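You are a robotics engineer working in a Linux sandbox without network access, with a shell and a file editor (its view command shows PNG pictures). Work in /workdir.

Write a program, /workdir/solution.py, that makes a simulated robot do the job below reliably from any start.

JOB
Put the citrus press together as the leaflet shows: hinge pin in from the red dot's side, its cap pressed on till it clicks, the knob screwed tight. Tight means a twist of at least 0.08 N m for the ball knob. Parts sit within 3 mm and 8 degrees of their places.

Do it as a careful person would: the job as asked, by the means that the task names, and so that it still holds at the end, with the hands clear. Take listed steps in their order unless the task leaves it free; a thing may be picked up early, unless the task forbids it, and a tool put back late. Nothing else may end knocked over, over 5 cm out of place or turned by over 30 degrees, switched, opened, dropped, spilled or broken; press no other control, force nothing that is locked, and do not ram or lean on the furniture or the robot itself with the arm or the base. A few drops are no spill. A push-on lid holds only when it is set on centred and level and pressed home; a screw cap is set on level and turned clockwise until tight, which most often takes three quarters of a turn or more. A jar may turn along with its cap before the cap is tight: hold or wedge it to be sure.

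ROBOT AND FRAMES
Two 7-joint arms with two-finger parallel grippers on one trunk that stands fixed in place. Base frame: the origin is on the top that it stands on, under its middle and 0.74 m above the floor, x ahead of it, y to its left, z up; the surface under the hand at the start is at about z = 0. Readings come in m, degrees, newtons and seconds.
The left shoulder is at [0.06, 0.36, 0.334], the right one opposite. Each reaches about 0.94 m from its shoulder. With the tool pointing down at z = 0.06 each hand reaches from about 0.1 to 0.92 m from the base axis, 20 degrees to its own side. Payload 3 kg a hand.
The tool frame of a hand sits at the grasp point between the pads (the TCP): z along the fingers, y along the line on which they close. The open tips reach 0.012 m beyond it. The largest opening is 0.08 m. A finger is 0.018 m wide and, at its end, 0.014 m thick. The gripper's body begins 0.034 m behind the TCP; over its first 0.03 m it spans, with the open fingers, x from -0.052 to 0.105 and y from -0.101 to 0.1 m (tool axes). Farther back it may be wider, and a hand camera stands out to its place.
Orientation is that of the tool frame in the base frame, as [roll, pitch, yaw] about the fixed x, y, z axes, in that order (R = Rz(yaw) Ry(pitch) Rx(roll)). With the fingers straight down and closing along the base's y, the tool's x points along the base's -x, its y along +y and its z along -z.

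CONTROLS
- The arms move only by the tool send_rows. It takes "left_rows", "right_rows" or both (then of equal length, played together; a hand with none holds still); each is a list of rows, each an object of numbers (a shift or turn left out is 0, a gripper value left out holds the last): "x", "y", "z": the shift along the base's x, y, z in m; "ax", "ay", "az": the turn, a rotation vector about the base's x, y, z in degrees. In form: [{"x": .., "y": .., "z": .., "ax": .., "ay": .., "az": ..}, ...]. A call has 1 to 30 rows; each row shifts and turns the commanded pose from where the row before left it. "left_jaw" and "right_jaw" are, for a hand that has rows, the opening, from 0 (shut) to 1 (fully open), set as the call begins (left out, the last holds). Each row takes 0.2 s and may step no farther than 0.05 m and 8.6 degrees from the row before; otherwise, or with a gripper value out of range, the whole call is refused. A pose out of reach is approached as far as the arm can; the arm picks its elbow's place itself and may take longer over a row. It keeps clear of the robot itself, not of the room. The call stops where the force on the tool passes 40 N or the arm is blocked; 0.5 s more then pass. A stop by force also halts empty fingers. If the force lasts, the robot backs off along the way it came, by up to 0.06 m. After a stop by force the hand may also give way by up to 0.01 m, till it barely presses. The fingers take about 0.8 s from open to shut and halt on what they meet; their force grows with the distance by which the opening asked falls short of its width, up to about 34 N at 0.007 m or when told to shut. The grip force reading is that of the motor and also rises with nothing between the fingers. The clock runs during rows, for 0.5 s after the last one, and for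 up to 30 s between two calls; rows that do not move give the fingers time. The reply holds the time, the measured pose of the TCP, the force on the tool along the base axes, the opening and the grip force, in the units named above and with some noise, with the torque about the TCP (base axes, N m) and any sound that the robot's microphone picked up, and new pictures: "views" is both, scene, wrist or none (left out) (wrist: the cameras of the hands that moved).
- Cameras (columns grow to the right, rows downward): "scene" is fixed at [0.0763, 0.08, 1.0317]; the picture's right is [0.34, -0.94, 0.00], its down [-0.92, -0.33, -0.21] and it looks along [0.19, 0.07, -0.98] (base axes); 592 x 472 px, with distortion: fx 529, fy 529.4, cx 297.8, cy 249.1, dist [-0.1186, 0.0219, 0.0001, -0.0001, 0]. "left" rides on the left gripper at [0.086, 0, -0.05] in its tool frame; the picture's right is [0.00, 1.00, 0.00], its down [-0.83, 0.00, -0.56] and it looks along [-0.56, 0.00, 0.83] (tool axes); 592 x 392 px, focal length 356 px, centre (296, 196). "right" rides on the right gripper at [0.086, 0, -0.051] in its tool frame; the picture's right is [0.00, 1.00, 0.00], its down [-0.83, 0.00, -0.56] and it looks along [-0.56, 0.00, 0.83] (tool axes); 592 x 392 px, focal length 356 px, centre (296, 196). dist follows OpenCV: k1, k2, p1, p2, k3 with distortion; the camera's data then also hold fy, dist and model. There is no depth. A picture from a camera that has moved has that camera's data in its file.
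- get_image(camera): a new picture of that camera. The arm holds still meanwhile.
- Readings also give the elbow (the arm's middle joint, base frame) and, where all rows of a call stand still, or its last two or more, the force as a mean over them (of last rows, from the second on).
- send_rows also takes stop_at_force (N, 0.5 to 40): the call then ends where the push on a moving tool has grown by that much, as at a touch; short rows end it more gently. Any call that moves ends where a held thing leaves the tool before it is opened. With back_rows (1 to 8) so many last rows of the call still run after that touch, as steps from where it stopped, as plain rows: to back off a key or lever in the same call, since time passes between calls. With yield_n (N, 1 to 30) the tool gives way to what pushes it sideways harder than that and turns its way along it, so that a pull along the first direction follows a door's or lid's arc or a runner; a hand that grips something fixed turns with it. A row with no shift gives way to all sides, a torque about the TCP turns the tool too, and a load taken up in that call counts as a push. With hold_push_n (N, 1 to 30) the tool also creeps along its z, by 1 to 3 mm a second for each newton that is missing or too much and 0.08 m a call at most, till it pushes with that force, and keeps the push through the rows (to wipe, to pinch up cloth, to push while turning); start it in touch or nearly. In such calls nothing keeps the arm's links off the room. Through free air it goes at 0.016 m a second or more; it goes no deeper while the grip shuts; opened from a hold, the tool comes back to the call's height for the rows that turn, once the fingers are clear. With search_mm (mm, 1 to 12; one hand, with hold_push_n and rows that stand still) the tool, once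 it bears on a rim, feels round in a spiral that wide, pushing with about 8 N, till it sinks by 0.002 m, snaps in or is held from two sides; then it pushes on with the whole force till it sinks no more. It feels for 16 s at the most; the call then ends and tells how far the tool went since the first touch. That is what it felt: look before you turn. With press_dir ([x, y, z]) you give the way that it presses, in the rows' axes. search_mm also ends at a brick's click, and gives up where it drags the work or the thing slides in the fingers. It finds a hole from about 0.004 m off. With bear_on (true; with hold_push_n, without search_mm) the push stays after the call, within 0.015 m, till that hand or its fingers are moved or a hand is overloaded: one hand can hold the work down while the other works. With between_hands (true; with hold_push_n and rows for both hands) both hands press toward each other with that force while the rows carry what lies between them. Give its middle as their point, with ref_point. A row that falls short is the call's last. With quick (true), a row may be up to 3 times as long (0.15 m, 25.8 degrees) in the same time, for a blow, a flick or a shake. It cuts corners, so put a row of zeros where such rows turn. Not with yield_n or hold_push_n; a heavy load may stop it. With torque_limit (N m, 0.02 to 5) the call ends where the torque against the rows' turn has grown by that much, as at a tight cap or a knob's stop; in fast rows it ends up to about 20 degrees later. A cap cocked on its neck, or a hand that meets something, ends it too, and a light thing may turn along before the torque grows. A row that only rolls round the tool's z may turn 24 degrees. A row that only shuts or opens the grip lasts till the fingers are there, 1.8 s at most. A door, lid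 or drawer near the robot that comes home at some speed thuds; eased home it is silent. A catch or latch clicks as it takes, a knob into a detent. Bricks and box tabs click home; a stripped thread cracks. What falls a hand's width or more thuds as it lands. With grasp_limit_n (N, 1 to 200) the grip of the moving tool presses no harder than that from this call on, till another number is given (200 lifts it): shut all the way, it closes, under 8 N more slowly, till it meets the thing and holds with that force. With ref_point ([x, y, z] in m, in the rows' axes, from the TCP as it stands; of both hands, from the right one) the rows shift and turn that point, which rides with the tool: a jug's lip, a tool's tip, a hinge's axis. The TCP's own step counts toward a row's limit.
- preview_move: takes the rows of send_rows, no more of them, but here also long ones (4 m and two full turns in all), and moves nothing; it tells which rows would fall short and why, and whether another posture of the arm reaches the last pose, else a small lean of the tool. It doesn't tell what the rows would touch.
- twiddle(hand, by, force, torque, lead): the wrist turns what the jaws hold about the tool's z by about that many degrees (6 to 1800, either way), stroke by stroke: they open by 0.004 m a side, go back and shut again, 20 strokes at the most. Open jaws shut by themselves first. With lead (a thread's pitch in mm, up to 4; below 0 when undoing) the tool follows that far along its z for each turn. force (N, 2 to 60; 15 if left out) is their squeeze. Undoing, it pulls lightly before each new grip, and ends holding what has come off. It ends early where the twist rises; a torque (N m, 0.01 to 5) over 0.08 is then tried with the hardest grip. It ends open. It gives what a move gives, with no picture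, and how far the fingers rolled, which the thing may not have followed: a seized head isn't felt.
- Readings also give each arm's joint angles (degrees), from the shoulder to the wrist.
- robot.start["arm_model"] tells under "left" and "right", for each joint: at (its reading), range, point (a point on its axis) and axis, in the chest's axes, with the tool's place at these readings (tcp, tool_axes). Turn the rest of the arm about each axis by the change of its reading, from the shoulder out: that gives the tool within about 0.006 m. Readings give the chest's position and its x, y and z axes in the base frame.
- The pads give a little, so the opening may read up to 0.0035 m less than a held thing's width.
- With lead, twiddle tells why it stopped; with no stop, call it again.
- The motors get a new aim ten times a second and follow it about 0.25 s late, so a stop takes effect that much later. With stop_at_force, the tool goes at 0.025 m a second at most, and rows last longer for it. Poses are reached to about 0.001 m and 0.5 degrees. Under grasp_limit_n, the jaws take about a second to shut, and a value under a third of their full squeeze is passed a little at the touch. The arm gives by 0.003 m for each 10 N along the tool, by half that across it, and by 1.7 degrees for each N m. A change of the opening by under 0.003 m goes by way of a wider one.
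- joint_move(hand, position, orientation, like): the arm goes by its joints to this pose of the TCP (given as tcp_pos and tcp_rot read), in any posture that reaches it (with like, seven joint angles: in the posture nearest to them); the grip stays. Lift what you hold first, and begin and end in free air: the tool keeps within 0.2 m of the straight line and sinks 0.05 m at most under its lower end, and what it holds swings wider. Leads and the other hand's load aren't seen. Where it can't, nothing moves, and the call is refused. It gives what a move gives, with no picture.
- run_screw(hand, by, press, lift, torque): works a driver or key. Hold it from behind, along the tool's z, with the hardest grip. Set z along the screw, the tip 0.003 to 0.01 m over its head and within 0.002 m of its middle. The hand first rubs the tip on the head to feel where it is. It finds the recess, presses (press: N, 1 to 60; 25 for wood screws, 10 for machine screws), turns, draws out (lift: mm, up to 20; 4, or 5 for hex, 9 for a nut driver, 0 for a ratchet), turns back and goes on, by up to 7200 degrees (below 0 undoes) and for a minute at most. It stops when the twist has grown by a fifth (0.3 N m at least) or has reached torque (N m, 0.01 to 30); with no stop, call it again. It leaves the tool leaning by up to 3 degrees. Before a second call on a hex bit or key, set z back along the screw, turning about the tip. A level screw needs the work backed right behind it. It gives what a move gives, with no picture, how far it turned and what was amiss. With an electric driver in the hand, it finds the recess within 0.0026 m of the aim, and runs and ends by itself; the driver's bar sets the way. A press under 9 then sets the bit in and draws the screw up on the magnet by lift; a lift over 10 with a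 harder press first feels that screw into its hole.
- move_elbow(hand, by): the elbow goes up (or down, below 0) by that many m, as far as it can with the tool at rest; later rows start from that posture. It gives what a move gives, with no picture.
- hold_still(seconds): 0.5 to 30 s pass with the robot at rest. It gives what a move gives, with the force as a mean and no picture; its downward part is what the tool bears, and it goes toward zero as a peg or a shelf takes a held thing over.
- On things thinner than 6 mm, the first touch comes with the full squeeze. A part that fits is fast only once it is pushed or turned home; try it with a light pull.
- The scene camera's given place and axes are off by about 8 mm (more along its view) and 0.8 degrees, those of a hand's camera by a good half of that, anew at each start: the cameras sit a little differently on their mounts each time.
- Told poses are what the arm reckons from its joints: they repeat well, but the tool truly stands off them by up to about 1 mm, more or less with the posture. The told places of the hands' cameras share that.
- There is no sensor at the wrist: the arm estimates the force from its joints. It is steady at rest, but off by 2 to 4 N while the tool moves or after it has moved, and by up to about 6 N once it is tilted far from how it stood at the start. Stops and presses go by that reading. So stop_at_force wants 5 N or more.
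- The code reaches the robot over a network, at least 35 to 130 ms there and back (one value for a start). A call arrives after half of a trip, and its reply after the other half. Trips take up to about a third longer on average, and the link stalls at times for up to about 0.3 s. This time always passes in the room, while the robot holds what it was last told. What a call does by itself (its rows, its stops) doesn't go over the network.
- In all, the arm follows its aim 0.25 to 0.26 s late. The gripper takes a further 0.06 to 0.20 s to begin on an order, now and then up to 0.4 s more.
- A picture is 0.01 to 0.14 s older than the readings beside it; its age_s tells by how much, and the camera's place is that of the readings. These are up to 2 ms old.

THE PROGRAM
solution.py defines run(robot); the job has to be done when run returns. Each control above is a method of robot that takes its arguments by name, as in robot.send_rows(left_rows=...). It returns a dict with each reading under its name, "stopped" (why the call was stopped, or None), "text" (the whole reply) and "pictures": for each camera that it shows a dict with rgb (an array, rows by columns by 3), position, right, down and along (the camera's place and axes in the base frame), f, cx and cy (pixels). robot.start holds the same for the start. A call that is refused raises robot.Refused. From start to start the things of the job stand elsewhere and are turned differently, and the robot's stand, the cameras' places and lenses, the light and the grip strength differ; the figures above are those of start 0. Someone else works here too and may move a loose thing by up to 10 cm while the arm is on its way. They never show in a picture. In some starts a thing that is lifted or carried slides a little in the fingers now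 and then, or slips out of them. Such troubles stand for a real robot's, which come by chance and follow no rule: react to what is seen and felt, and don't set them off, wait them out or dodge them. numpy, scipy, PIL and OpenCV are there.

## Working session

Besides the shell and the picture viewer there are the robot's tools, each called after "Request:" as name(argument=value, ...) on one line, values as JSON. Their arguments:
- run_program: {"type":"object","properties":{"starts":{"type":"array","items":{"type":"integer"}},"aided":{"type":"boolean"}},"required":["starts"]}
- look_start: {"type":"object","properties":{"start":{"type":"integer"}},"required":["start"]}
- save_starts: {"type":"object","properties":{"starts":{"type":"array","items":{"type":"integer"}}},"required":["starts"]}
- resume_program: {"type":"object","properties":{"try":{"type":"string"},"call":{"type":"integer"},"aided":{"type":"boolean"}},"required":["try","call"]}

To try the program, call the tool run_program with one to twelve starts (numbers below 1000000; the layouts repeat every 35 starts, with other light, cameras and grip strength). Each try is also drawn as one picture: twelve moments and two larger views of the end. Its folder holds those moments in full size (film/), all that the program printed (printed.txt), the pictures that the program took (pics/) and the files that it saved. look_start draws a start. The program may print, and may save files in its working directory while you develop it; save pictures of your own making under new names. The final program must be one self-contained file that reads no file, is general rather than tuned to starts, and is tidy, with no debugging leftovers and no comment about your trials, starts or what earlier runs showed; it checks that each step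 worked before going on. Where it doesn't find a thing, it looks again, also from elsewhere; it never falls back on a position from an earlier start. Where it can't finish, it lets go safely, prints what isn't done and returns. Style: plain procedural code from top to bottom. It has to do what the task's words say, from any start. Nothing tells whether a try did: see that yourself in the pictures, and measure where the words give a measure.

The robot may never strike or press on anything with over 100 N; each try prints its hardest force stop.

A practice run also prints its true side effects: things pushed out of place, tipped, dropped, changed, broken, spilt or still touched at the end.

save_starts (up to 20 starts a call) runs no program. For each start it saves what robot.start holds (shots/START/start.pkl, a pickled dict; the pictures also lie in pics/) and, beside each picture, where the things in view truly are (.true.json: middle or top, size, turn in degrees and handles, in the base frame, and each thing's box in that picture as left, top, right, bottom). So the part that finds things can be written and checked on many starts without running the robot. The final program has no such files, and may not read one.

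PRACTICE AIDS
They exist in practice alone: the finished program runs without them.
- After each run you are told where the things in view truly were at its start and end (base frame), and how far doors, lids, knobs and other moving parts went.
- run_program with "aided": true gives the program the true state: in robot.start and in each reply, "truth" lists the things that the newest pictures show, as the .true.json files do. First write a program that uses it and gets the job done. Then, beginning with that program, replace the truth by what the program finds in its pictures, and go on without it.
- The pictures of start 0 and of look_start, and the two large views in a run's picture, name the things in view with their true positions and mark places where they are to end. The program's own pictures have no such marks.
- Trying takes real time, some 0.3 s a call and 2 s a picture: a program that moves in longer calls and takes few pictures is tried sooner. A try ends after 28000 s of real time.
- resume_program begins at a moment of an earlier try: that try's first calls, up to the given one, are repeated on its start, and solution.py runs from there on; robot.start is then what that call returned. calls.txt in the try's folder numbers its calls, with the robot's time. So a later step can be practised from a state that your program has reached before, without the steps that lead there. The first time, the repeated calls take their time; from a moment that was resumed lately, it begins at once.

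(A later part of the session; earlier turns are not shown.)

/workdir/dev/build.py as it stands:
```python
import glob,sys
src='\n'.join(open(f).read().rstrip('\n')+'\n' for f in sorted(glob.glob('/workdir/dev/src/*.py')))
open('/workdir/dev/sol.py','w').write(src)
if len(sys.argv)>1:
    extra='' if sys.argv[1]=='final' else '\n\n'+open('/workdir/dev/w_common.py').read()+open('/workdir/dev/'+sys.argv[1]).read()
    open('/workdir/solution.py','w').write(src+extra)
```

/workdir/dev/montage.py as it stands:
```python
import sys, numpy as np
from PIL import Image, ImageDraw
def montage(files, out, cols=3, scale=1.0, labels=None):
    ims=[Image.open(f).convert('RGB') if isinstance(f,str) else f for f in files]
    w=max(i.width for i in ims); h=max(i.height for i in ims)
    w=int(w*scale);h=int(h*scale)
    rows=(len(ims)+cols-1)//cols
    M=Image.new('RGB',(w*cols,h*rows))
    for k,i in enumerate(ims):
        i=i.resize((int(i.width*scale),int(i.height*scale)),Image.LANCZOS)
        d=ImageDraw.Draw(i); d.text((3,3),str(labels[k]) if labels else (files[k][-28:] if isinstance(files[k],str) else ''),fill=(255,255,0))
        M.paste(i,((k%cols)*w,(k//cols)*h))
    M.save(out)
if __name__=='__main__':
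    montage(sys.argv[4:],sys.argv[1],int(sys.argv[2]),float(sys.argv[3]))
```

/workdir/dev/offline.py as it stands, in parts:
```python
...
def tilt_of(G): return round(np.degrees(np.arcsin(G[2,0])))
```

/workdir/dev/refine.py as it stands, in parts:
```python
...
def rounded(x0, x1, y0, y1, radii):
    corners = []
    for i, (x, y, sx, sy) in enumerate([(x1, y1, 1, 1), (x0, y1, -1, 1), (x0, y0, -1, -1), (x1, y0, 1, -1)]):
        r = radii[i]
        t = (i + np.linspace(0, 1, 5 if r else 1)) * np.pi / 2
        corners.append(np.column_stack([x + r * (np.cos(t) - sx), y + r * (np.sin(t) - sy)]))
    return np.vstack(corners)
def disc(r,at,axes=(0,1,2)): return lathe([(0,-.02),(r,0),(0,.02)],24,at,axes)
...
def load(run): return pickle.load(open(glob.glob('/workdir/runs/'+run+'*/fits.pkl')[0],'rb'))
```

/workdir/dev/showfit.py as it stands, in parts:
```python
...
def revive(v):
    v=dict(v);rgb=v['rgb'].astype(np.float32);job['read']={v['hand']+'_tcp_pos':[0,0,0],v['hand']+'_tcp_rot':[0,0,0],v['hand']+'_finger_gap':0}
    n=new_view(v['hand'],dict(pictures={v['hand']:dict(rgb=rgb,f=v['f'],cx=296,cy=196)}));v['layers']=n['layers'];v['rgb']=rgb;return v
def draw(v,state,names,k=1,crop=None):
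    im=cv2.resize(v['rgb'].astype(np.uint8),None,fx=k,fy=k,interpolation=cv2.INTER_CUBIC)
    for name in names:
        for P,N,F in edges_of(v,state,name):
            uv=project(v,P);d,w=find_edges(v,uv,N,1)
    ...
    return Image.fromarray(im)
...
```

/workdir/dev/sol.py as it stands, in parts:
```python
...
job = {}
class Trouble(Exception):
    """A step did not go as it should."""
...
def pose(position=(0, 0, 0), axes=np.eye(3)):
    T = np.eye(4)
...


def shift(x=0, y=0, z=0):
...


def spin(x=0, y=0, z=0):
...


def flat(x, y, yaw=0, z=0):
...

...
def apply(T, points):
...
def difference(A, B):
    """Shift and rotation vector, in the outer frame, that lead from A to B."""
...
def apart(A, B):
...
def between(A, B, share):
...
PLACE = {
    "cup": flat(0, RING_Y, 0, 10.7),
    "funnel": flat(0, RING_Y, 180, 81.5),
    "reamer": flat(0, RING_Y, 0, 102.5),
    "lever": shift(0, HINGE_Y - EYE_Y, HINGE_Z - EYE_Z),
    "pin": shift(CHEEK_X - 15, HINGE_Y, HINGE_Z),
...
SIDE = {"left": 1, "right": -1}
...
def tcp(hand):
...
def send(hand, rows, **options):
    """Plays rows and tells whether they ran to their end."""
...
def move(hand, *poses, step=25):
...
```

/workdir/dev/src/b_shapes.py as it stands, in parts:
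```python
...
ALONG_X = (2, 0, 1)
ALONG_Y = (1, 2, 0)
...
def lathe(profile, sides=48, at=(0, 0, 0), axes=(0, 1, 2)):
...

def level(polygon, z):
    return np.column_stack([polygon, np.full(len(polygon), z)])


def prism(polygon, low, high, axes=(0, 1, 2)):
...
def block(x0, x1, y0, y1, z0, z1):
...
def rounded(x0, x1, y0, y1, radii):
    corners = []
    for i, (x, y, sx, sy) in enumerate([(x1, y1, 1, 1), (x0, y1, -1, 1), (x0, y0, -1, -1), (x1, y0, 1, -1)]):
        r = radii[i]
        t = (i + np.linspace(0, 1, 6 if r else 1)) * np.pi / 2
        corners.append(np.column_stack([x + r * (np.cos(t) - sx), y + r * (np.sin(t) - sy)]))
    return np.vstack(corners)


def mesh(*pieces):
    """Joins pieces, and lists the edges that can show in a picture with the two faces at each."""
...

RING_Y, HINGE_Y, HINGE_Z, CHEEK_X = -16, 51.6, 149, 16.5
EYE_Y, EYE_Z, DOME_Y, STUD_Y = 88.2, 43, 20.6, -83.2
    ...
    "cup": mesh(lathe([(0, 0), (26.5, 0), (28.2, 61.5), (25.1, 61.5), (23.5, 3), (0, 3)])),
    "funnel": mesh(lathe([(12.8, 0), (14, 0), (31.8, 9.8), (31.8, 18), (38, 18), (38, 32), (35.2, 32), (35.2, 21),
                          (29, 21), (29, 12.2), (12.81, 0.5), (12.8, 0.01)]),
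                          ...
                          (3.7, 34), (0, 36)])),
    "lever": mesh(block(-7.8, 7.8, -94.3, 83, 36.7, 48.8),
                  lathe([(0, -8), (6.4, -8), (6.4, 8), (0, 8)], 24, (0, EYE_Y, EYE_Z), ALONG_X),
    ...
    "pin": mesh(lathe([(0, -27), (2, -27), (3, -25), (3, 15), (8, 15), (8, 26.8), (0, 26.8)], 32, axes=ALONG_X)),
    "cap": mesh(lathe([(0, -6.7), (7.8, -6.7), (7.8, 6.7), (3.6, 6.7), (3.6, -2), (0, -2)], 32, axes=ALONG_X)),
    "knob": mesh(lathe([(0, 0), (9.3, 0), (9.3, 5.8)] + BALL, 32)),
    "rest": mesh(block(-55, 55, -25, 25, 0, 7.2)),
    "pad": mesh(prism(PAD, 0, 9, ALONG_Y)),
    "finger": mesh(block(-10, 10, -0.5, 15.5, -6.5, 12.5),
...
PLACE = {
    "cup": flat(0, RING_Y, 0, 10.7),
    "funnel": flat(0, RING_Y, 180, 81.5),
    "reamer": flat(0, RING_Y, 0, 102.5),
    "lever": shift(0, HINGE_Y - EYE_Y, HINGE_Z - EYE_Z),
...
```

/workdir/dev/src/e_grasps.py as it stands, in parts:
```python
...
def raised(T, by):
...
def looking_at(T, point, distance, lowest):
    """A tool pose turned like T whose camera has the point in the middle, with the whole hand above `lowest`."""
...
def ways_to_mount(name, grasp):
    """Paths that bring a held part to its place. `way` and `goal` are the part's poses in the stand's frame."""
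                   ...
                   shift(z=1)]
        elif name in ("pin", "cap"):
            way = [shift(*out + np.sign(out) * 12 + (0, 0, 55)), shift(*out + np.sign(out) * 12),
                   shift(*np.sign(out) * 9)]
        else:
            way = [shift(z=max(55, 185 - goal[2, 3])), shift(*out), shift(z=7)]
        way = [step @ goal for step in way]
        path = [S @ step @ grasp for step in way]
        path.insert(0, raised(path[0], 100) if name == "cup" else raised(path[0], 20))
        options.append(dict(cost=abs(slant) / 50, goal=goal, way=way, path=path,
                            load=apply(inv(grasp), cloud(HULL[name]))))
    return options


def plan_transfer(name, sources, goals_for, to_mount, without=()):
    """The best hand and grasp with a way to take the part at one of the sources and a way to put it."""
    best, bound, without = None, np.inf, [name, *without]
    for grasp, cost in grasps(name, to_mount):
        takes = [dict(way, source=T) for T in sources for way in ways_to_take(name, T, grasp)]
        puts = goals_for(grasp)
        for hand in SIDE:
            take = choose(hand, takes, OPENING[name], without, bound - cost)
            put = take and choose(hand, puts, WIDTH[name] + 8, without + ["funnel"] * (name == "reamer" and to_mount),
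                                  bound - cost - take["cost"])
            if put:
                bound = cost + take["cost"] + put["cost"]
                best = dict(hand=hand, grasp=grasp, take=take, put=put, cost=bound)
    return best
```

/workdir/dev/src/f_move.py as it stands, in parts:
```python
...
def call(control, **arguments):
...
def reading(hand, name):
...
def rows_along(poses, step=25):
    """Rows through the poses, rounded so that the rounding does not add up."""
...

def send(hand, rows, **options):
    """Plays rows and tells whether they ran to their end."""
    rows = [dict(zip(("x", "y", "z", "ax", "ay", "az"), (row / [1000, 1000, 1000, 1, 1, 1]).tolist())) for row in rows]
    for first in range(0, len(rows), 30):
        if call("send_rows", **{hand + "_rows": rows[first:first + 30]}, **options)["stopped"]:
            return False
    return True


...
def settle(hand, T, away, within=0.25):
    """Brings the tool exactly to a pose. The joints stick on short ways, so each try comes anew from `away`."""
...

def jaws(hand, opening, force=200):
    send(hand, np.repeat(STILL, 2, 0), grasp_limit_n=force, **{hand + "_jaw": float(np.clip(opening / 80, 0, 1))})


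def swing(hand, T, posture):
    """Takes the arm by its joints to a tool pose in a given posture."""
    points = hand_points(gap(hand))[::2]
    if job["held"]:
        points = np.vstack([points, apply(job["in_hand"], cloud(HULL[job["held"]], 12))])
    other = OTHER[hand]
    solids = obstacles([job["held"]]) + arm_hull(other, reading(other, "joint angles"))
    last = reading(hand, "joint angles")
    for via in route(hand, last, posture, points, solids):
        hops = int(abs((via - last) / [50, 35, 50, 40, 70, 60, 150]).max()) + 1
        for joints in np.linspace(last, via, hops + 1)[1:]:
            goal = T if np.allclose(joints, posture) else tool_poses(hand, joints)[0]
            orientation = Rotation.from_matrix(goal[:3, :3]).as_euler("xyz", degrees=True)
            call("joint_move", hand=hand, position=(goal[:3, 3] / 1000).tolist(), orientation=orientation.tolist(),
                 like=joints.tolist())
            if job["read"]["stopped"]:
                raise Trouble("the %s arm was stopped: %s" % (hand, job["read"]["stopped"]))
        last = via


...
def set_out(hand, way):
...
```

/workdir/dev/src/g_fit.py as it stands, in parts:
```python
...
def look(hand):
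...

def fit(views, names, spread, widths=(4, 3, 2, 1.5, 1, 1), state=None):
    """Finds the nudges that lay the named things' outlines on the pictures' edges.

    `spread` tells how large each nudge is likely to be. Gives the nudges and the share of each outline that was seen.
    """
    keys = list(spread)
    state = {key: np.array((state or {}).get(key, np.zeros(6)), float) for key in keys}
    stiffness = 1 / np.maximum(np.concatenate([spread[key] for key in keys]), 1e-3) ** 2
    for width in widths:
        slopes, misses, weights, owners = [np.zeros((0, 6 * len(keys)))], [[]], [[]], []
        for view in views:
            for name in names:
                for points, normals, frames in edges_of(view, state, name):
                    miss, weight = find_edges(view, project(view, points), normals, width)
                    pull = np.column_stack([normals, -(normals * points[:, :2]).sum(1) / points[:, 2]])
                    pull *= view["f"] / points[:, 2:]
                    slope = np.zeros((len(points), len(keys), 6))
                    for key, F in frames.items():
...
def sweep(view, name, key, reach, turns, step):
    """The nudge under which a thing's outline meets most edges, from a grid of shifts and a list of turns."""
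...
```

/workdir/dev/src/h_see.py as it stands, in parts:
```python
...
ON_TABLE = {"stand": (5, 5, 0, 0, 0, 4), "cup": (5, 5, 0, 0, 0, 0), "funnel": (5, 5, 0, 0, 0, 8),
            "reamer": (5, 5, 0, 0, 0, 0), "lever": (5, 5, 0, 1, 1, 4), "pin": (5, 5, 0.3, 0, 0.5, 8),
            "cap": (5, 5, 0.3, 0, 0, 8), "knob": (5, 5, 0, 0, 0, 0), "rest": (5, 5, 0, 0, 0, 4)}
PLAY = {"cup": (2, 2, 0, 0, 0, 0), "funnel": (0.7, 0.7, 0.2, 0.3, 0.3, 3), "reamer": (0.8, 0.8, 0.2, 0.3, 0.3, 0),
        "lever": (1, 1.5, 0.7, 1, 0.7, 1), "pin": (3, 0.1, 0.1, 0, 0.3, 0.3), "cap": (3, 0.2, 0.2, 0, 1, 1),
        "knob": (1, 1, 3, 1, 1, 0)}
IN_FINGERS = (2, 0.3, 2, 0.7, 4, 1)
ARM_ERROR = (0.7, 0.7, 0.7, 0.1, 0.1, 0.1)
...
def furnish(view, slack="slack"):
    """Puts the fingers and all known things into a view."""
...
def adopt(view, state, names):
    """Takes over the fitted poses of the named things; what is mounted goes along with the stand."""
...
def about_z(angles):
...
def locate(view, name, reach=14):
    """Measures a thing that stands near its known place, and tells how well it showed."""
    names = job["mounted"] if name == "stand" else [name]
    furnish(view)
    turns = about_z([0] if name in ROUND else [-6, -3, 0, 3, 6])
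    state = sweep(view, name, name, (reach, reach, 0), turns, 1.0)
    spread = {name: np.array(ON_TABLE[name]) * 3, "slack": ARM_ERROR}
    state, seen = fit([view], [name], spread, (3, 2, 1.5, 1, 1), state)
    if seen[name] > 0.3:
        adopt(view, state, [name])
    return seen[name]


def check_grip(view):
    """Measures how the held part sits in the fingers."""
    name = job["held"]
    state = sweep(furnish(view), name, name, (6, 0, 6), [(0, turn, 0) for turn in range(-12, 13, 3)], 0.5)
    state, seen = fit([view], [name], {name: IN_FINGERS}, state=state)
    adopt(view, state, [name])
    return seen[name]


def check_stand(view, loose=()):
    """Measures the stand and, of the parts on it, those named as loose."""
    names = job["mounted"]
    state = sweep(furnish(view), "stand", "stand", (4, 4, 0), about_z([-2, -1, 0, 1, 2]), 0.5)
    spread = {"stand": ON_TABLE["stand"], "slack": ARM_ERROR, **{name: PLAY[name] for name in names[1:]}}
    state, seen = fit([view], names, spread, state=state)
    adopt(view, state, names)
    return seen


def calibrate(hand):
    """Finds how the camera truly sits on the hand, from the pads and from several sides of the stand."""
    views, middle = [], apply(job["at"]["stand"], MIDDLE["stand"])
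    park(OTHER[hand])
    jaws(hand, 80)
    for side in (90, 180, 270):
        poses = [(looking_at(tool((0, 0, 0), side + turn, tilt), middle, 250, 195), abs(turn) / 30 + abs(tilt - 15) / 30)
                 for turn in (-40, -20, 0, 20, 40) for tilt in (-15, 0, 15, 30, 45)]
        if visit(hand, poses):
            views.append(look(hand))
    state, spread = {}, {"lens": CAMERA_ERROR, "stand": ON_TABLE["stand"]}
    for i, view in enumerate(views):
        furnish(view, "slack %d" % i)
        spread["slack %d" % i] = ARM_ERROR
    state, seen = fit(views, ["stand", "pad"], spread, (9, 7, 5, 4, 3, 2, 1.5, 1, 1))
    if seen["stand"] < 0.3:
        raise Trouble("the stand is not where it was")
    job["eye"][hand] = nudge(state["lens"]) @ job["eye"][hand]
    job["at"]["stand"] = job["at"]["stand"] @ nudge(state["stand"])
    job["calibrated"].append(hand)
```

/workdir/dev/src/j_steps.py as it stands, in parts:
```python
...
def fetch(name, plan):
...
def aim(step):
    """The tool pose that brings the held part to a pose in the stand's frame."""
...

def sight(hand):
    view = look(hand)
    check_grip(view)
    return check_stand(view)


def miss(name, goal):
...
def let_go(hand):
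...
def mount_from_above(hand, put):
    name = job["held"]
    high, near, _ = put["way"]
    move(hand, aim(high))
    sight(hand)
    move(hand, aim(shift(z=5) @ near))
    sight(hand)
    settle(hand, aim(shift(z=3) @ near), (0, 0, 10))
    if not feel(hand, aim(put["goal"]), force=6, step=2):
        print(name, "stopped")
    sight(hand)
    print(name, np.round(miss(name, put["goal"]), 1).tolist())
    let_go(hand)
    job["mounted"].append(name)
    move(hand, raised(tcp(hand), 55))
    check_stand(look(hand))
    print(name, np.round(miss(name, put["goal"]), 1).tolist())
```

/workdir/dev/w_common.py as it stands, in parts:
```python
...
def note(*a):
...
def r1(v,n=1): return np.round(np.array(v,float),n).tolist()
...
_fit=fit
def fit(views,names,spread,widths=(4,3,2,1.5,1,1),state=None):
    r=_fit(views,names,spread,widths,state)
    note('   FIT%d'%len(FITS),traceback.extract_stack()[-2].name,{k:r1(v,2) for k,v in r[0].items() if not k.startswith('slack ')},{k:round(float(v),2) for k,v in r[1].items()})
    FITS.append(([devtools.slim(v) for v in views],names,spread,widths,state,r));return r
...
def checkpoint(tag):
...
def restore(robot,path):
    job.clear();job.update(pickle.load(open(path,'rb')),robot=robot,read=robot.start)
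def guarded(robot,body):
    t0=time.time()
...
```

View /workdir/dev/m1.png

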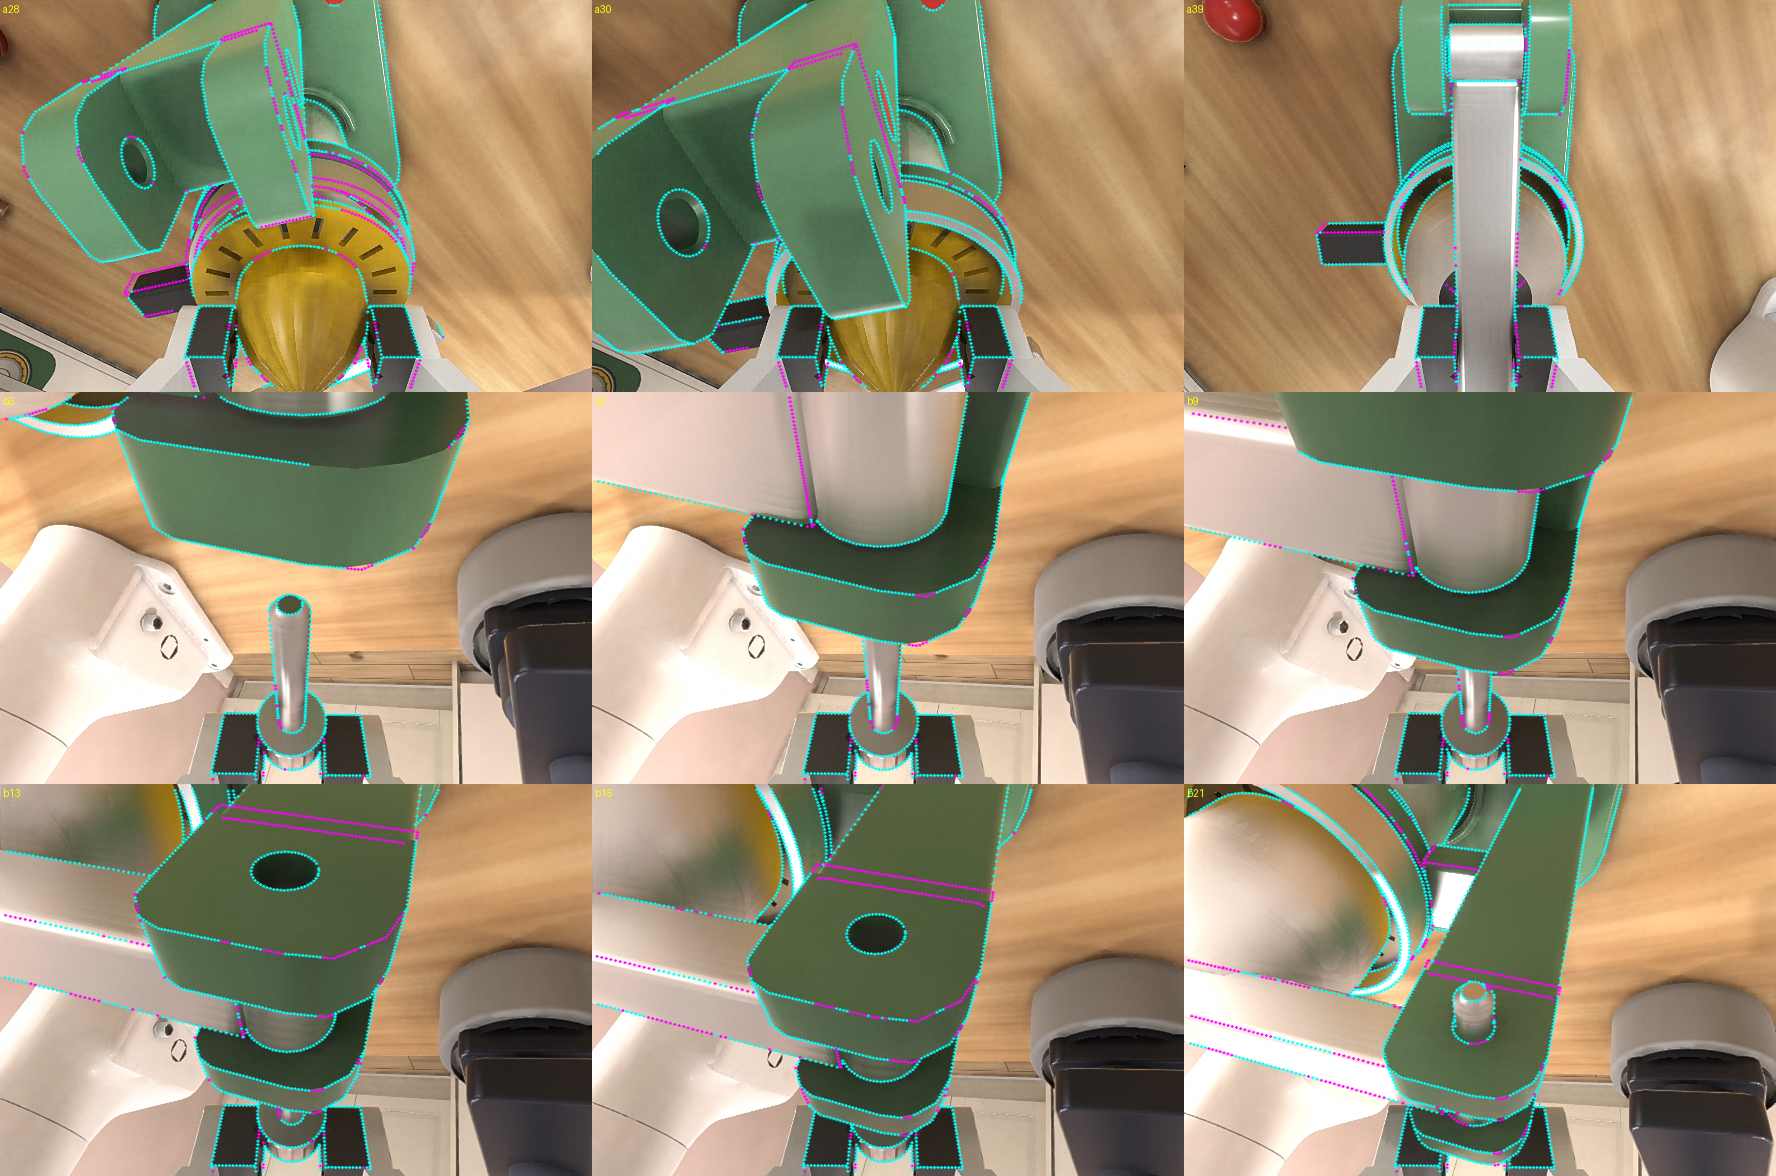

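```bash
cd /workdir/dev && python3 - <<'EOF'
p='src/b_shapes.py';s=open(p).read()
s=s.replace("np.linspace(0, 1, 6 if r else 1)","np.linspace(0, 1, 5 if r else 1)")
s=s.replace('''def level(''','''def disc(radius, at, axes=(0, 1, 2)):
    return lathe([(0, -0.02), (radius, 0), (0, 0.02)], 24, at, axes)


def level(''')
a=s.index("RING_Y, HINGE_Y");b=s.index('    "funnel": mesh(')
s=s[:a]+'''RING_Y, HINGE_Y, HINGE_Z, CHEEK_X = -16, 52, 149.2, 16.5
EYE_Y, EYE_Z, DOME_Y, STUD_Y = 88.1, 42.9, 20.4, -82.9
CHEEK = rounded(40, 64, 138, 160.2, [8.5, 4.3, 0, 0])
BALL = [(13.6 * np.cos(t), 15.9 + 13.6 * np.sin(t)) for t in np.radians(np.linspace(-34, 90, 11))]
PAD = rounded(-5.2, 12.2, -8.7, 8.7, [4.3, 0, 0, 4.3])
MESH = {
    "stand": mesh(prism(rounded(-54.9, 54.9, -75.9, 75.9, [27.8] * 4), 3.4, 9.7),
                  prism(rounded(-16.4, 16.4, 40.1, 64, [1.8] * 4), 12, 140.5),
                  prism(CHEEK, 8.55, CHEEK_X, ALONG_X), prism(CHEEK, -CHEEK_X, -8.55, ALONG_X),
                  lathe([(32.2, 92.2), (40, 92.2), (40, 99.5), (33.2, 99.5), (32.2, 98.5), (32.2, 92.21)],
                        at=(0, RING_Y, 0)),
                  block(-11.8, 11.8, 23, 41, 89.1, 98.7),
                  *[disc(r, (x, HINGE_Y, HINGE_Z), ALONG_X) for r, x in [(4.2, 16.53), (4.2, -8.52), (3.3, -16.53)]],
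                  disc(5.4, (36, 52, 12.2)), disc(5.5, (16.8, 52, 128.5), ALONG_X)),
    "cup": mesh(lathe([(0, 0), (25.8, 0), (28, 61.8), (25, 61.8), (22.9, 3.9), (0, 3.9)])),
'''+s[b:]
a=s.index('    "lever": mesh(');b=s.index('    "cap": mesh(')
s=s[:a]+'''    "lever": mesh(block(-7.75, 7.75, -94, 83.4, 36.8, 49),
                  lathe([(0, -7.95), (7, -7.95), (7, 7.95), (0, 7.95)], 24, (0, EYE_Y, EYE_Z), ALONG_X),
                  lathe([(0, 0), (29, 0), (29, 14), (27.5, 21), (22.4, 28), (16, 35), (13, 37)], at=(0, DOME_Y, 0)),
                  lathe([(2.7, 49), (2.7, 62), (0, 62)], 16, (0, STUD_Y, 0))),
    "pin": mesh(lathe([(0, -27.2), (1.8, -27.2), (3, -25.5), (3, 15), (7.9, 15), (7.9, 25.9), (0, 25.9)], 32,
                      axes=ALONG_X)),
'''+s[b:]
s=s.replace("prism(PAD, 0, 9, ALONG_Y)","prism(PAD, 0, 9.4, ALONG_Y)").replace("flat(0, RING_Y, 0, 10.7)","flat(0, RING_Y, 0, 12.1)").replace("180, 81.5)","180, 81.8)").replace("0, 102.5)","0, 102.8)")
open(p,'w').write(s)
EOF
cat > w_probe.py <<'EOF'
def body(robot):
    restore(robot,'/workdir/runs/015_start12/cp_pin_near.pkl');h='left';A=job['at']['stand'][:3,:3]
    move(h,shift(*A@(15,0,10))@tcp(h));T0=tcp(h);cmd=np.zeros(3)
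    def go(tag,rows):
        nonlocal cmd
        rows=np.round([np.concatenate([A@r,[0,0,0]]) for r in rows],1);send(h,rows);cmd=cmd+rows[:,:3].sum(0)@A
        p=(tcp(h)[:3,3]-T0[:3,3])@A;return r1(p-cmd,1)
    print('still',[go('',[(0,0,0)]*2) for _ in range(3)])
    print('y .3 ',[go('',[(0,.3,0)]) for _ in range(7)])
    print('y -.3',[go('',[(0,-.3,0)]) for _ in range(7)])
    print('x -3 ',[go('',[(-1.5,0,0)]*2) for _ in range(6)])
    print('hop slow',[go('',[(8,0,0),(0,0,0)]+[(-2,0,0)]*4) for _ in range(6)])
    print('hop vslow',[go('',[(6,0,0),(0,0,0)]+[(-1.5,0,0)]*2+[(-.5,0,0)]*6) for _ in range(5)])
    print('dither',[go('',[(a*np.cos(k*2.1),a*np.sin(k*2.1),a*(-1)**k) for k,a in enumerate(np.linspace(3,0,10))]) for _ in range(1)])
    def dith():
        P=np.array([(0,0,0)]+[(a*np.cos(k*2.1),a*np.sin(k*2.1),a*(-1)**k) for k,a in enumerate(np.linspace(3,0,10))]);return np.diff(P,axis=0)
    print('dither',[go('',dith()) for _ in range(5)])
def run(robot): guarded(robot,body)
EOF
python3 build.py w_probe.py; grep creep ../runs/015_start12/log.txt | cut -c1-200
```

```text
#171 273s guarded/body/creep l {'left_rows': '2 rows sum [1.2, -5.2, 0.4, 0.2, 0.0, 1.6]'} -> [109.1, 68.5, 157.1] gap 15.1 F [0.4, 0.1, 0.0] 
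#172 274s guarded/body/creep l {'left_rows': '2 rows sum [2.8, -0.8, 0.0, 0.0, 0.0, 0.0]'} -> [111.7, 68.6, 157.1] gap 15.1 F [-1.8, -1.0, 1.6] 
#173 275s guarded/body/creep l {'left_rows': '2 rows sum [3.0, -2.2, 0.0, 0.0, 0.0, 0.0]'} -> [114.5, 65.7, 156.7] gap 15.1 F [-1.9, 0.4, 0.1] 
#174 276s guarded/body/creep l {'left_rows': '2 rows sum [2.8, -0.4, 0.4, 0.0, 0.0, 0.0]'} -> [117.6, 65.3, 157.8] gap 15.1 F [-0.4, -1.1, 0.8] 
#176 278s guarded/body/creep l {'left_rows': '2 rows sum [4.4, -0.6, 0.2, 0.0, 0.8, -1.2]'} -> [122.2, 65.2, 157.4] gap 15.1 F [-1.2, -2.5, 0.8] 
#177 279s guarded/body/creep l {'left_rows': '2 rows sum [2.0, -1.8, 0.8, 0.0, 0.0, 0.0]'} -> [124.5, 63.3, 158.9] gap 15.1 F [-1.9, -0.3, 0.0] 
```

Request:
resume_program(try="015_start12", call=170)

```text
start 12: the program ran to its end; ended at 330 s after 41 calls; force stops 0; side effects: cp pin is still touched; picture: runs/016_start12/film.png
truly, at the start (base frame, m): green press stand middle [0.213, 0.081, 0.08], turned 154.0 degrees; juice cup middle [0.281, 0.397, 0.031], turned -148.0 degrees; juice funnel middle [0.43, 0.365, 0.016], turned -171.0 degrees; reamer cone middle [0.413, 0.087, 0.018], turned -56.0 degrees; press lever middle [0.329, 0.252, 0.031], turned -94.0 degrees; hinge pin middle [0.433, -0.069, 0.02], turned -74.0 degrees; pin cap middle [0.428, -0.017, 0.02], turned 72.0 degrees; ball knob middle [0.304, -0.052, 0.015], turned 48.0 degrees; citrus press leaflet middle [0.617, 0.183, 0.133], turned -92.0 degrees; pin rest middle [0.431, -0.051, 0.01], turned -85.0 degrees; hexagon drive nut middle [0.41, -0.2, 0.007], turned -80.0 degrees; guide bush middle [0.32, -0.2, 0.009], turned -90.0 degrees; brass band middle [0.43, -0.285, 0.004], turned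 -90.0 degrees
truly, at the end (base frame, m): green press stand middle [0.213, 0.081, 0.08], turned 154.0 degrees; juice funnel middle [0.232, 0.089, 0.098], turned -25.0 degrees; reamer cone middle [0.22, 0.094, 0.121], turned 139.0 degrees; press lever middle [0.229, 0.114, 0.137], turned 154.0 degrees; hinge pin middle [0.137, 0.064, 0.161], turned -115.0 degrees; pin cap middle [0.428, -0.017, 0.02], turned 73.0 degrees; ball knob middle [0.304, -0.052, 0.015], turned 48.0 degrees; guide bush middle [0.32, -0.2, 0.009], turned -90.0 degrees; pin rest middle [0.431, -0.051, 0.01], turned -85.0 degrees; hexagon drive nut middle [0.41, -0.2, 0.007], turned -80.0 degrees; burr ring middle [0.335, -0.28, 0.014], turned -55.0 degrees
still [[-0.1, -0.0, -0.2], [-0.1, -0.0, -0.1], [-0.1, -0.0, -0.1]]
y .3  [[-0.1, -0.4, -0.1], [-0.0, -0.7, -0.1], [-0.1, -0.2, -0.3], [-0.2, -0.5, -0.2], [-0.1, -0.8, -0.3], [-0.7, -0.2, -0.6], [-0.6, -0.5, -0.5]]
y -.3 [[-0.7, -0.2, -0.6], [-0.7, 0.1, -0.6], [-0.5, -0.2, -0.4], [-0.4, 0.1, -0.5], [-0.4, 0.5, -0.5], [-0.1, -0.4, -0.5], [0.0, -0.0, -0.6]]
x -3  [[0.1, -0.0, -0.7], [0.4, -0.0, -0.8], [0.4, -0.4, -0.2], [0.0, -0.5, -0.6], [0.2, -0.1, -0.6], [0.0, -0.3, -0.4]]
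hop slow [[-0.1, -0.3, -0.5], [0.1, -0.4, -0.2], [0.0, 0.1, -0.4], [-0.1, -0.6, -0.4], [-0.1, 0.2, -0.6], [0.1, -0.6, -0.5]]
hop vslow [[-0.0, 0.1, -0.6], [-0.0, -0.2, -0.6], [-0.2, -0.5, -0.3], [0.1, -0.5, -0.4], [0.2, -0.4, 0.0]]
dither [[0.3, -0.3, 0.0]]
dither [[-0.1, -0.8, -0.6], [-0.3, -0.6, -0.5], [-0.2, -0.3, -0.1], [-0.0, -0.1, -0.2], [-0.1, -0.3, -0.6]]
real 104 s, cpu 1 s
```

```bash
cd /workdir/dev && python3 - <<'EOF'
p='src/f_move.py';s=open(p).read()
a=s.index("def send(");b=s.index("def jaws(")
s=s[:a]+'''def expect(hand, T):
    """Notes where the hand was sent. The arm scatters round its aim, so a reading corrects that only in part."""
    length, angle = apart(T, tcp(hand))
    job["sent"][hand] = between(T, tcp(hand), 0.3) if length < 1.6 and angle < 1 else tcp(hand)


def send(hand, rows, **options):
    """Plays rows and tells whether they ran to their end."""
    for first in range(0, len(rows), 30):
        part, T = rows[first:first + 30], job["sent"][hand]
        named = [dict(zip(("x", "y", "z", "ax", "ay", "az"), row.tolist())) for row in part / [1e3, 1e3, 1e3, 1, 1, 1]]
        call("send_rows", **{hand + "_rows": named}, **options)
        for row in part:
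            T = pose(T[:3, 3] + row[:3], spin(*row[3:])[:3, :3] @ T[:3, :3])
        if job["read"]["stopped"]:
            job["sent"][hand] = tcp(hand)
            return False
        if part.any():
            expect(hand, T)
    return True


def move(hand, *poses, step=25):
    if not send(hand, rows_along([job["sent"][hand], *poses], step)):
        raise Trouble("the %s hand was stopped: %s" % (hand, job["read"]["stopped"]))
    if apart(tcp(hand), poses[-1])[0] > 6:
        raise Trouble("the %s hand fell short" % hand)


def feel(hand, *poses, force=6, step=4):
    """Moves slowly till something pushes back, and tells whether it got there."""
    return send(hand, rows_along([job["sent"][hand], *poses], step), stop_at_force=force)


'''+s[b:]
s=s.replace('''                 like=joints.tolist())
''','''                 like=joints.tolist())
            expect(hand, goal)
''')
open(p,'w').write(s)

p='src/z_run.py';s=open(p).read()
s=s.replace("    for hand in SIDE:\n","    job[\"sent\"] = {hand: tcp(hand) for hand in SIDE}\n    for hand in SIDE:\n")
open(p,'w').write(s)

p='src/g_fit.py';s=open(p).read()
s=s.replace("def fit(views, names, spread, widths=(4, 3, 2, 1.5, 1, 1), state=None):","def fit(views, names, spread, reach=4, state=None):")
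s=s.replace("""    `spread` tells how large each nudge is likely to be. Gives the nudges and the share of each outline that was seen.
""","""    `spread` tells how large each nudge is likely to be, `reach` how many pixels off the outlines may lie at first.
    Gives the nudges and the share of each outline that was seen.
""")
s=s.replace("    for width in widths:\n","    for width in [*np.geomspace(reach, 1, 2 + int(2.6 * np.log(reach))), 1]:\n")
open(p,'w').write(s)

p='src/h_see.py';s=open(p).read()
s=s.replace("(3, 2, 1.5, 1, 1), state)","3, state)").replace("(9, 7, 5, 4, 3, 2, 1.5, 1, 1))","9)")
a=s.index("def check_grip(");b=s.index("def calibrate(")
s=s[:a]+'''def check_grip(view):
    """Measures how the held part sits in the fingers. A large slide is believed only if it fits clearly better."""
    name = job["held"]
    state, seen = fit([furnish(view)], [name], {name: np.array(IN_FINGERS) / 5})
    start = sweep(view, name, name, (7, 0, 7), [(0, turn, 0) for turn in range(-15, 16, 3)], 0.7)
    slid, seen_slid = fit([view], [name], {name: IN_FINGERS}, state=start)
    if seen_slid[name] > seen[name] + 0.08:
        state, seen = slid, seen_slid
    adopt(view, state, [name])
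    return seen[name]


def check_stand(view, near=False):
    """Measures the stand and what is on it. From near by, too little of it shows to change much."""
    names = job["mounted"]
    spread = {"slack": ARM_ERROR, "stand": STAND_NEAR if near else ON_TABLE["stand"]}
    spread.update({name: PLAY[name] for name in names[1:]})
    state, seen = fit([furnish(view)], names, spread, 7)
    if not near and seen["stand"] < 0.6:
        start = sweep(view, "stand", "stand", (12, 12, 0), about_z(np.arange(-6, 7, 1.5)), 1)
        moved, seen_moved = fit([view], names, spread, state=start)
        if seen_moved["stand"] > seen["stand"] + 0.08:
            state, seen = moved, seen_moved
    adopt(view, state, names)
    return seen


'''+s[b:]
s=s.replace("IN_FINGERS =","STAND_NEAR = (0.6, 0.6, 0, 0, 0, 0.3)\nIN_FINGERS =")
open(p,'w').write(s)

p='src/e_grasps.py';s=open(p).read()
s=s.replace('''        path.insert(0, raised(path[0], 100) if name == "cup" else raised(path[0], 20))
''','''        if name in ("pin", "cap", "knob"):
            path.insert(0, looking_at(path[-1], apply(S @ goal, (0, 0, -15)), 170, 205))
        else:
            path.insert(0, S @ shift(0, -75 * (name == "funnel"), 100 if name == "cup" else 20) @ way[0] @ grasp)
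''')
open(p,'w').write(s)

p='w_common.py';s=open(p).read()
s=s.replace("def fit(views,names,spread,widths=(4,3,2,1.5,1,1),state=None):\n    r=_fit(views,names,spread,widths,state)","def fit(views,names,spread,reach=4,state=None):\n    widths=reach;r=_fit(views,names,spread,widths,state)")
s=s.replace("for k,v in r[0].items() if not k.startswith('slack ')}","for k,v in r[0].items() if not k.startswith('slack ') and abs(v).max()>.005}")
s=s.replace("job.clear();job.update(pickle.load(open(path,'rb')),robot=robot,read=robot.start)","job.clear();job.update(pickle.load(open(path,'rb')),robot=robot,read=robot.start)\n    if 'sent' not in job: job['sent']={h:tcp(h) for h in SIDE}")
open(p,'w').write(s)

p='src/j_steps.py';s=open(p).read()
s=s.replace('''def sight(hand):
    view = look(hand)
    check_grip(view)
    return check_stand(view)''','''def sight(hand, near=True):
    view = look(hand)
    check_grip(view)
    return check_stand(view, near)''')
s=s.replace('''    settle(hand, aim(shift(z=3) @ near), (0, 0, 10))
''','')
open(p,'w').write(s)
EOF
cat > w_pin.py <<'EOF'
def transfer(name):
    plan=plan_transfer(name,[job['at'][name]],lambda g:ways_to_mount(name,g),True)
    note('PLAN',name,plan['hand'],offline.tilt_of(plan['grasp']),plan['cost'])
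    fetch(name,plan);hand,put=plan['hand'],plan['put']
    set_out(hand,put);sight(hand,False);job['plan']=plan
    return hand,put['way'],put['goal']
def report(tag,hand,name,goal):
    S=job['at']['stand'];sight(hand);print(tag,r1(miss(name,goal),1),'F',r1(reading(hand,'ft_force')@S[:3,:3]),'stand moved',r1(difference(S,job['at']['stand'])[0]@S[:3,:3]),*(['pin',r1(miss('pin',PLACE['pin'])[0])] if name=='cap' else []))
def body(robot):
    restore(robot,'/workdir/runs/014_start12/cp_lever_done.pkl')
    for n in job['mounted'][1:]: job['at'][n]=job['at']['stand']@PLACE[n]
    for h in SIDE: job['eye'][h]=shift(0,.7,0)@job['eye'][h]
    hand,way,goal=transfer('pin')
    move(hand,aim(way[0]),aim(shift(50)@goal));report('out',hand,'pin',goal)
    for d in(30,0):
        ok=feel(hand,aim(shift(d)@goal),force=5,step=1.5);report((d,ok),hand,'pin',goal)
    let_go(hand);job['mounted'].append('pin');move(hand,shift(z=45)@tcp(hand));move(hand,job['plan']['put']['path'][0]);check_stand(look(hand));print('pin',r1(miss('pin',goal)))
    checkpoint('pin_done')
    hand,way,goal=transfer('cap')
    move(hand,aim(way[0]),aim(shift(-16)@goal));report('out',hand,'cap',goal);checkpoint('cap_near')
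    for d in(-10,-8,-6,-4,-2,0,2,4):
        ok=feel(hand,aim(shift(d)@goal),force=5,step=1);report((d,ok),hand,'cap',goal)
        if not ok: break
def run(robot): guarded(robot,body)
EOF
python3 build.py w_pin.py
```

```text
(no output)
```

Request:
resume_program(try="014_start12", call=148)

```text
start 12: the program ran to its end; ended at 346 s after 65 calls; force stops 0; side effects: cp cap is still touched; picture: runs/017_start12/film.png
truly, at the start (base frame, m): green press stand middle [0.213, 0.081, 0.08], turned 154.0 degrees; juice cup middle [0.281, 0.397, 0.031], turned -148.0 degrees; juice funnel middle [0.43, 0.365, 0.016], turned -171.0 degrees; reamer cone middle [0.413, 0.087, 0.018], turned -56.0 degrees; press lever middle [0.329, 0.252, 0.031], turned -94.0 degrees; hinge pin middle [0.433, -0.069, 0.02], turned -74.0 degrees; pin cap middle [0.428, -0.017, 0.02], turned 72.0 degrees; ball knob middle [0.304, -0.052, 0.015], turned 48.0 degrees; citrus press leaflet middle [0.617, 0.183, 0.133], turned -92.0 degrees; pin rest middle [0.431, -0.051, 0.01], turned -85.0 degrees; hexagon drive nut middle [0.41, -0.2, 0.007], turned -80.0 degrees; guide bush middle [0.32, -0.2, 0.009], turned -90.0 degrees; brass band middle [0.43, -0.285, 0.004], turned -90.0 degrees
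truly, at the end (base frame, m): green press stand middle [0.213, 0.081, 0.08], turned 154.0 degrees; juice cup middle [0.221, 0.095, 0.043], turned 174.0 degrees; juice funnel middle [0.232, 0.089, 0.098], turned -25.0 degrees; reamer cone middle [0.22, 0.094, 0.121], turned 139.0 degrees; press lever middle [0.229, 0.113, 0.137], turned 154.0 degrees; hinge pin middle [0.185, 0.037, 0.149], turned 167.0 degrees; pin cap middle [0.211, 0.023, 0.149], turned 117.0 degrees; ball knob middle [0.304, -0.052, 0.015], turned 48.0 degrees; pin rest middle [0.431, -0.051, 0.01], turned -85.0 degrees; guide bush middle [0.32, -0.2, 0.009], turned -90.0 degrees; hexagon drive nut middle [0.41, -0.2, 0.007], turned -80.0 degrees; burr ring middle [0.335, -0.28, 0.014], turned -55.0 degrees; brass band middle [0.43, -0.285, 0.004], turned -90.0 degrees; citrus press leaflet middle [0.617, 0.183, 0.133], turned -92.0 degrees; mill foot middle [0.34, -0.38, 0.015], turned -90.0 degrees
out [[49.9, -0.2, -0.2], [0.3, 0.1, -0.3]] F [-0.0, 0.8, 0.4] stand moved [0.5, -0.2, 0.3]
(30, False) [[39.7, 0.3, -0.3], [0.3, 0.1, -0.1]] F [0.5, 0.7, -1.1] stand moved [-0.7, -0.2, 0.3]
(0, False) [[4.2, 0.2, -0.5], [-0.4, -0.1, 0.1]] F [1.5, -1.4, 1.4] stand moved [-0.1, 0.3, -0.2]
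pin [[4.8, 0.2, -0.5], [-0.4, -0.1, 0.1]]
checkpoint pin_done call 176
out [[-15.6, 0.2, 0.3], [-0.0, -2.0, 0.2]] F [-2.1, 1.2, 2.3] stand moved [-0.0, -0.6, 0.3] pin [4.7, 0.2, -0.5]
checkpoint cap_near call 199
(-10, True) [[-10.7, -0.1, -0.2], [-0.2, -0.3, 0.1]] F [-1.9, 0.9, 2.5] stand moved [-0.1, 0.1, -0.2] pin [4.6, 0.1, -0.5]
(-8, True) [[-7.7, -0.2, -0.1], [0.3, -0.1, 0.1]] F [-1.7, -0.5, 0.7] stand moved [0.1, -0.1, 0.2] pin [4.5, 0.1, -0.5]
(-6, True) [[-6.0, -0.5, -0.3], [0.3, 1.3, 0.1]] F [-1.9, -1.2, -0.2] stand moved [-0.1, 0.2, -0.1] pin [4.5, 0.1, -0.5]
(-4, True) [[-4.1, 0.3, 0.3], [-0.1, 0.3, 0.1]] F [-1.6, -0.6, 1.8] stand moved [0.2, 0.1, -0.2] pin [4.5, 0.0, -0.5]
(-2, True) [[-2.3, -0.1, 0.2], [-0.1, 0.3, 0.1]] F [-3.7, 0.0, 2.0] stand moved [-0.1, 0.2, 0.1] pin [4.5, 0.0, -0.5]
(0, True) [[-0.1, 0.8, 0.1], [0.1, -0.2, 0.1]] F [-2.1, -2.1, 0.8] stand moved [0.1, -0.1, 0.0] pin [4.8, 0.0, -0.5]
(2, False) [[0.8, 0.4, -0.1], [0.1, -0.2, 0.0]] F [-1.1, 1.3, 0.7] stand moved [-0.1, 0.1, 0.1] pin [4.5, 0.0, -0.5]
real 148 s, cpu 15 s
```

```bash
cd /workdir/dev && grep -n "feel" ../runs/017_start12/log.txt | cut -c1-420 | head -5;  grep "FIT" ../runs/017_start12/log.txt | grep check_stand | cut -c1-24 | tr -d '\n'; python3 - <<'EOF'
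from refine import *
F=load('017_start12');I=[i for i,f in enumerate(F) if 'stand' in f[1] and f[3]==7];print(I)
I=I[:6]+I[6:8]+I[-1:]
montage([draw(revive(F[i][0][0]),F[i][5][0],F[i][1]+['pin','cap']) for i in I],'m1.png',3,1,I)
EOF
```

```text
15:#160 257s transfer/fetch/feel l {'left_rows': '6 rows sum [0.0, 0.2, -20.2, 0.0, 0.1, 0.0]', 'stop_at_force': 7} -> [435.4, -95.6, 27.8] gap 30.0 F [-1.1, -0.9, 0.8] 
32:#169 272s guarded/body/feel l {'left_rows': '14 rows sum [17.7, -9.0, 0.4, 0.2, 0.0, 0.2]', 'stop_at_force': 5} -> [128.9, 61.8, 156.7] gap 15.1 F [-0.8, -0.7, -1.6] stopped in row 10 (left hand): the force on the tool changed by as much as was asked; the commanded pose now lies on the row's line, as far along as the tool got stopped in row 10 (left hand): the force on the tool changed by as much as was asked; the
37:#171 280s guarded/body/feel l {'left_rows': '27 rows sum [35.6, -17.5, 0.4, 0.3, 0.0, 0.1]', 'stop_at_force': 5} -> [160.5, 45.8, 156.5] gap 15.1 F [-0.5, 1.2, 1.5] stopped in row 26 (left hand): the force on the tool changed by as much as was asked; the commanded pose now lies on the row's line, as far along as the tool got stopped in row 26 (left hand): the force on the tool changed by as much as was asked; the 
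62:#189 309s transfer/fetch/feel r {'right_rows': '6 rows sum [-0.1, -0.1, -20.1, 0.1, 0.1, -0.1]', 'stop_at_force': 7} -> [428.5, -14.9, 27.9] gap 29.7 F [0.9, -0.1, 0.8] 
81:#200 327s guarded/body/feel r {'right_rows': '6 rows sum [-4.9, 3.0, 0.3, -0.9, -1.9, -0.2]', 'stop_at_force': 5} -> [224.0, 17.3, 157.1] gap 15.4 F [2.0, -1.5, 2.9] 
   FIT6 check_stand {'sl   FIT9 check_stand {'sl   FIT12 check_stand {'s   FIT15 check_stand {'s   FIT16 check_stand {'s   FIT23 check_stand {'s   FIT26 check_stand {'s   FIT29 check_stand {'s   FIT32 check_stand {'s   FIT35 check_stand {'s   FIT38 check_stand {'s   FIT41 check_stand {'s   FIT44 check_stand {'s   FIT47 check_stand {'s[6, 9, 12, 15, 16, 23, 26, 29, 32, 35, 38, 41, 44, 47]
```

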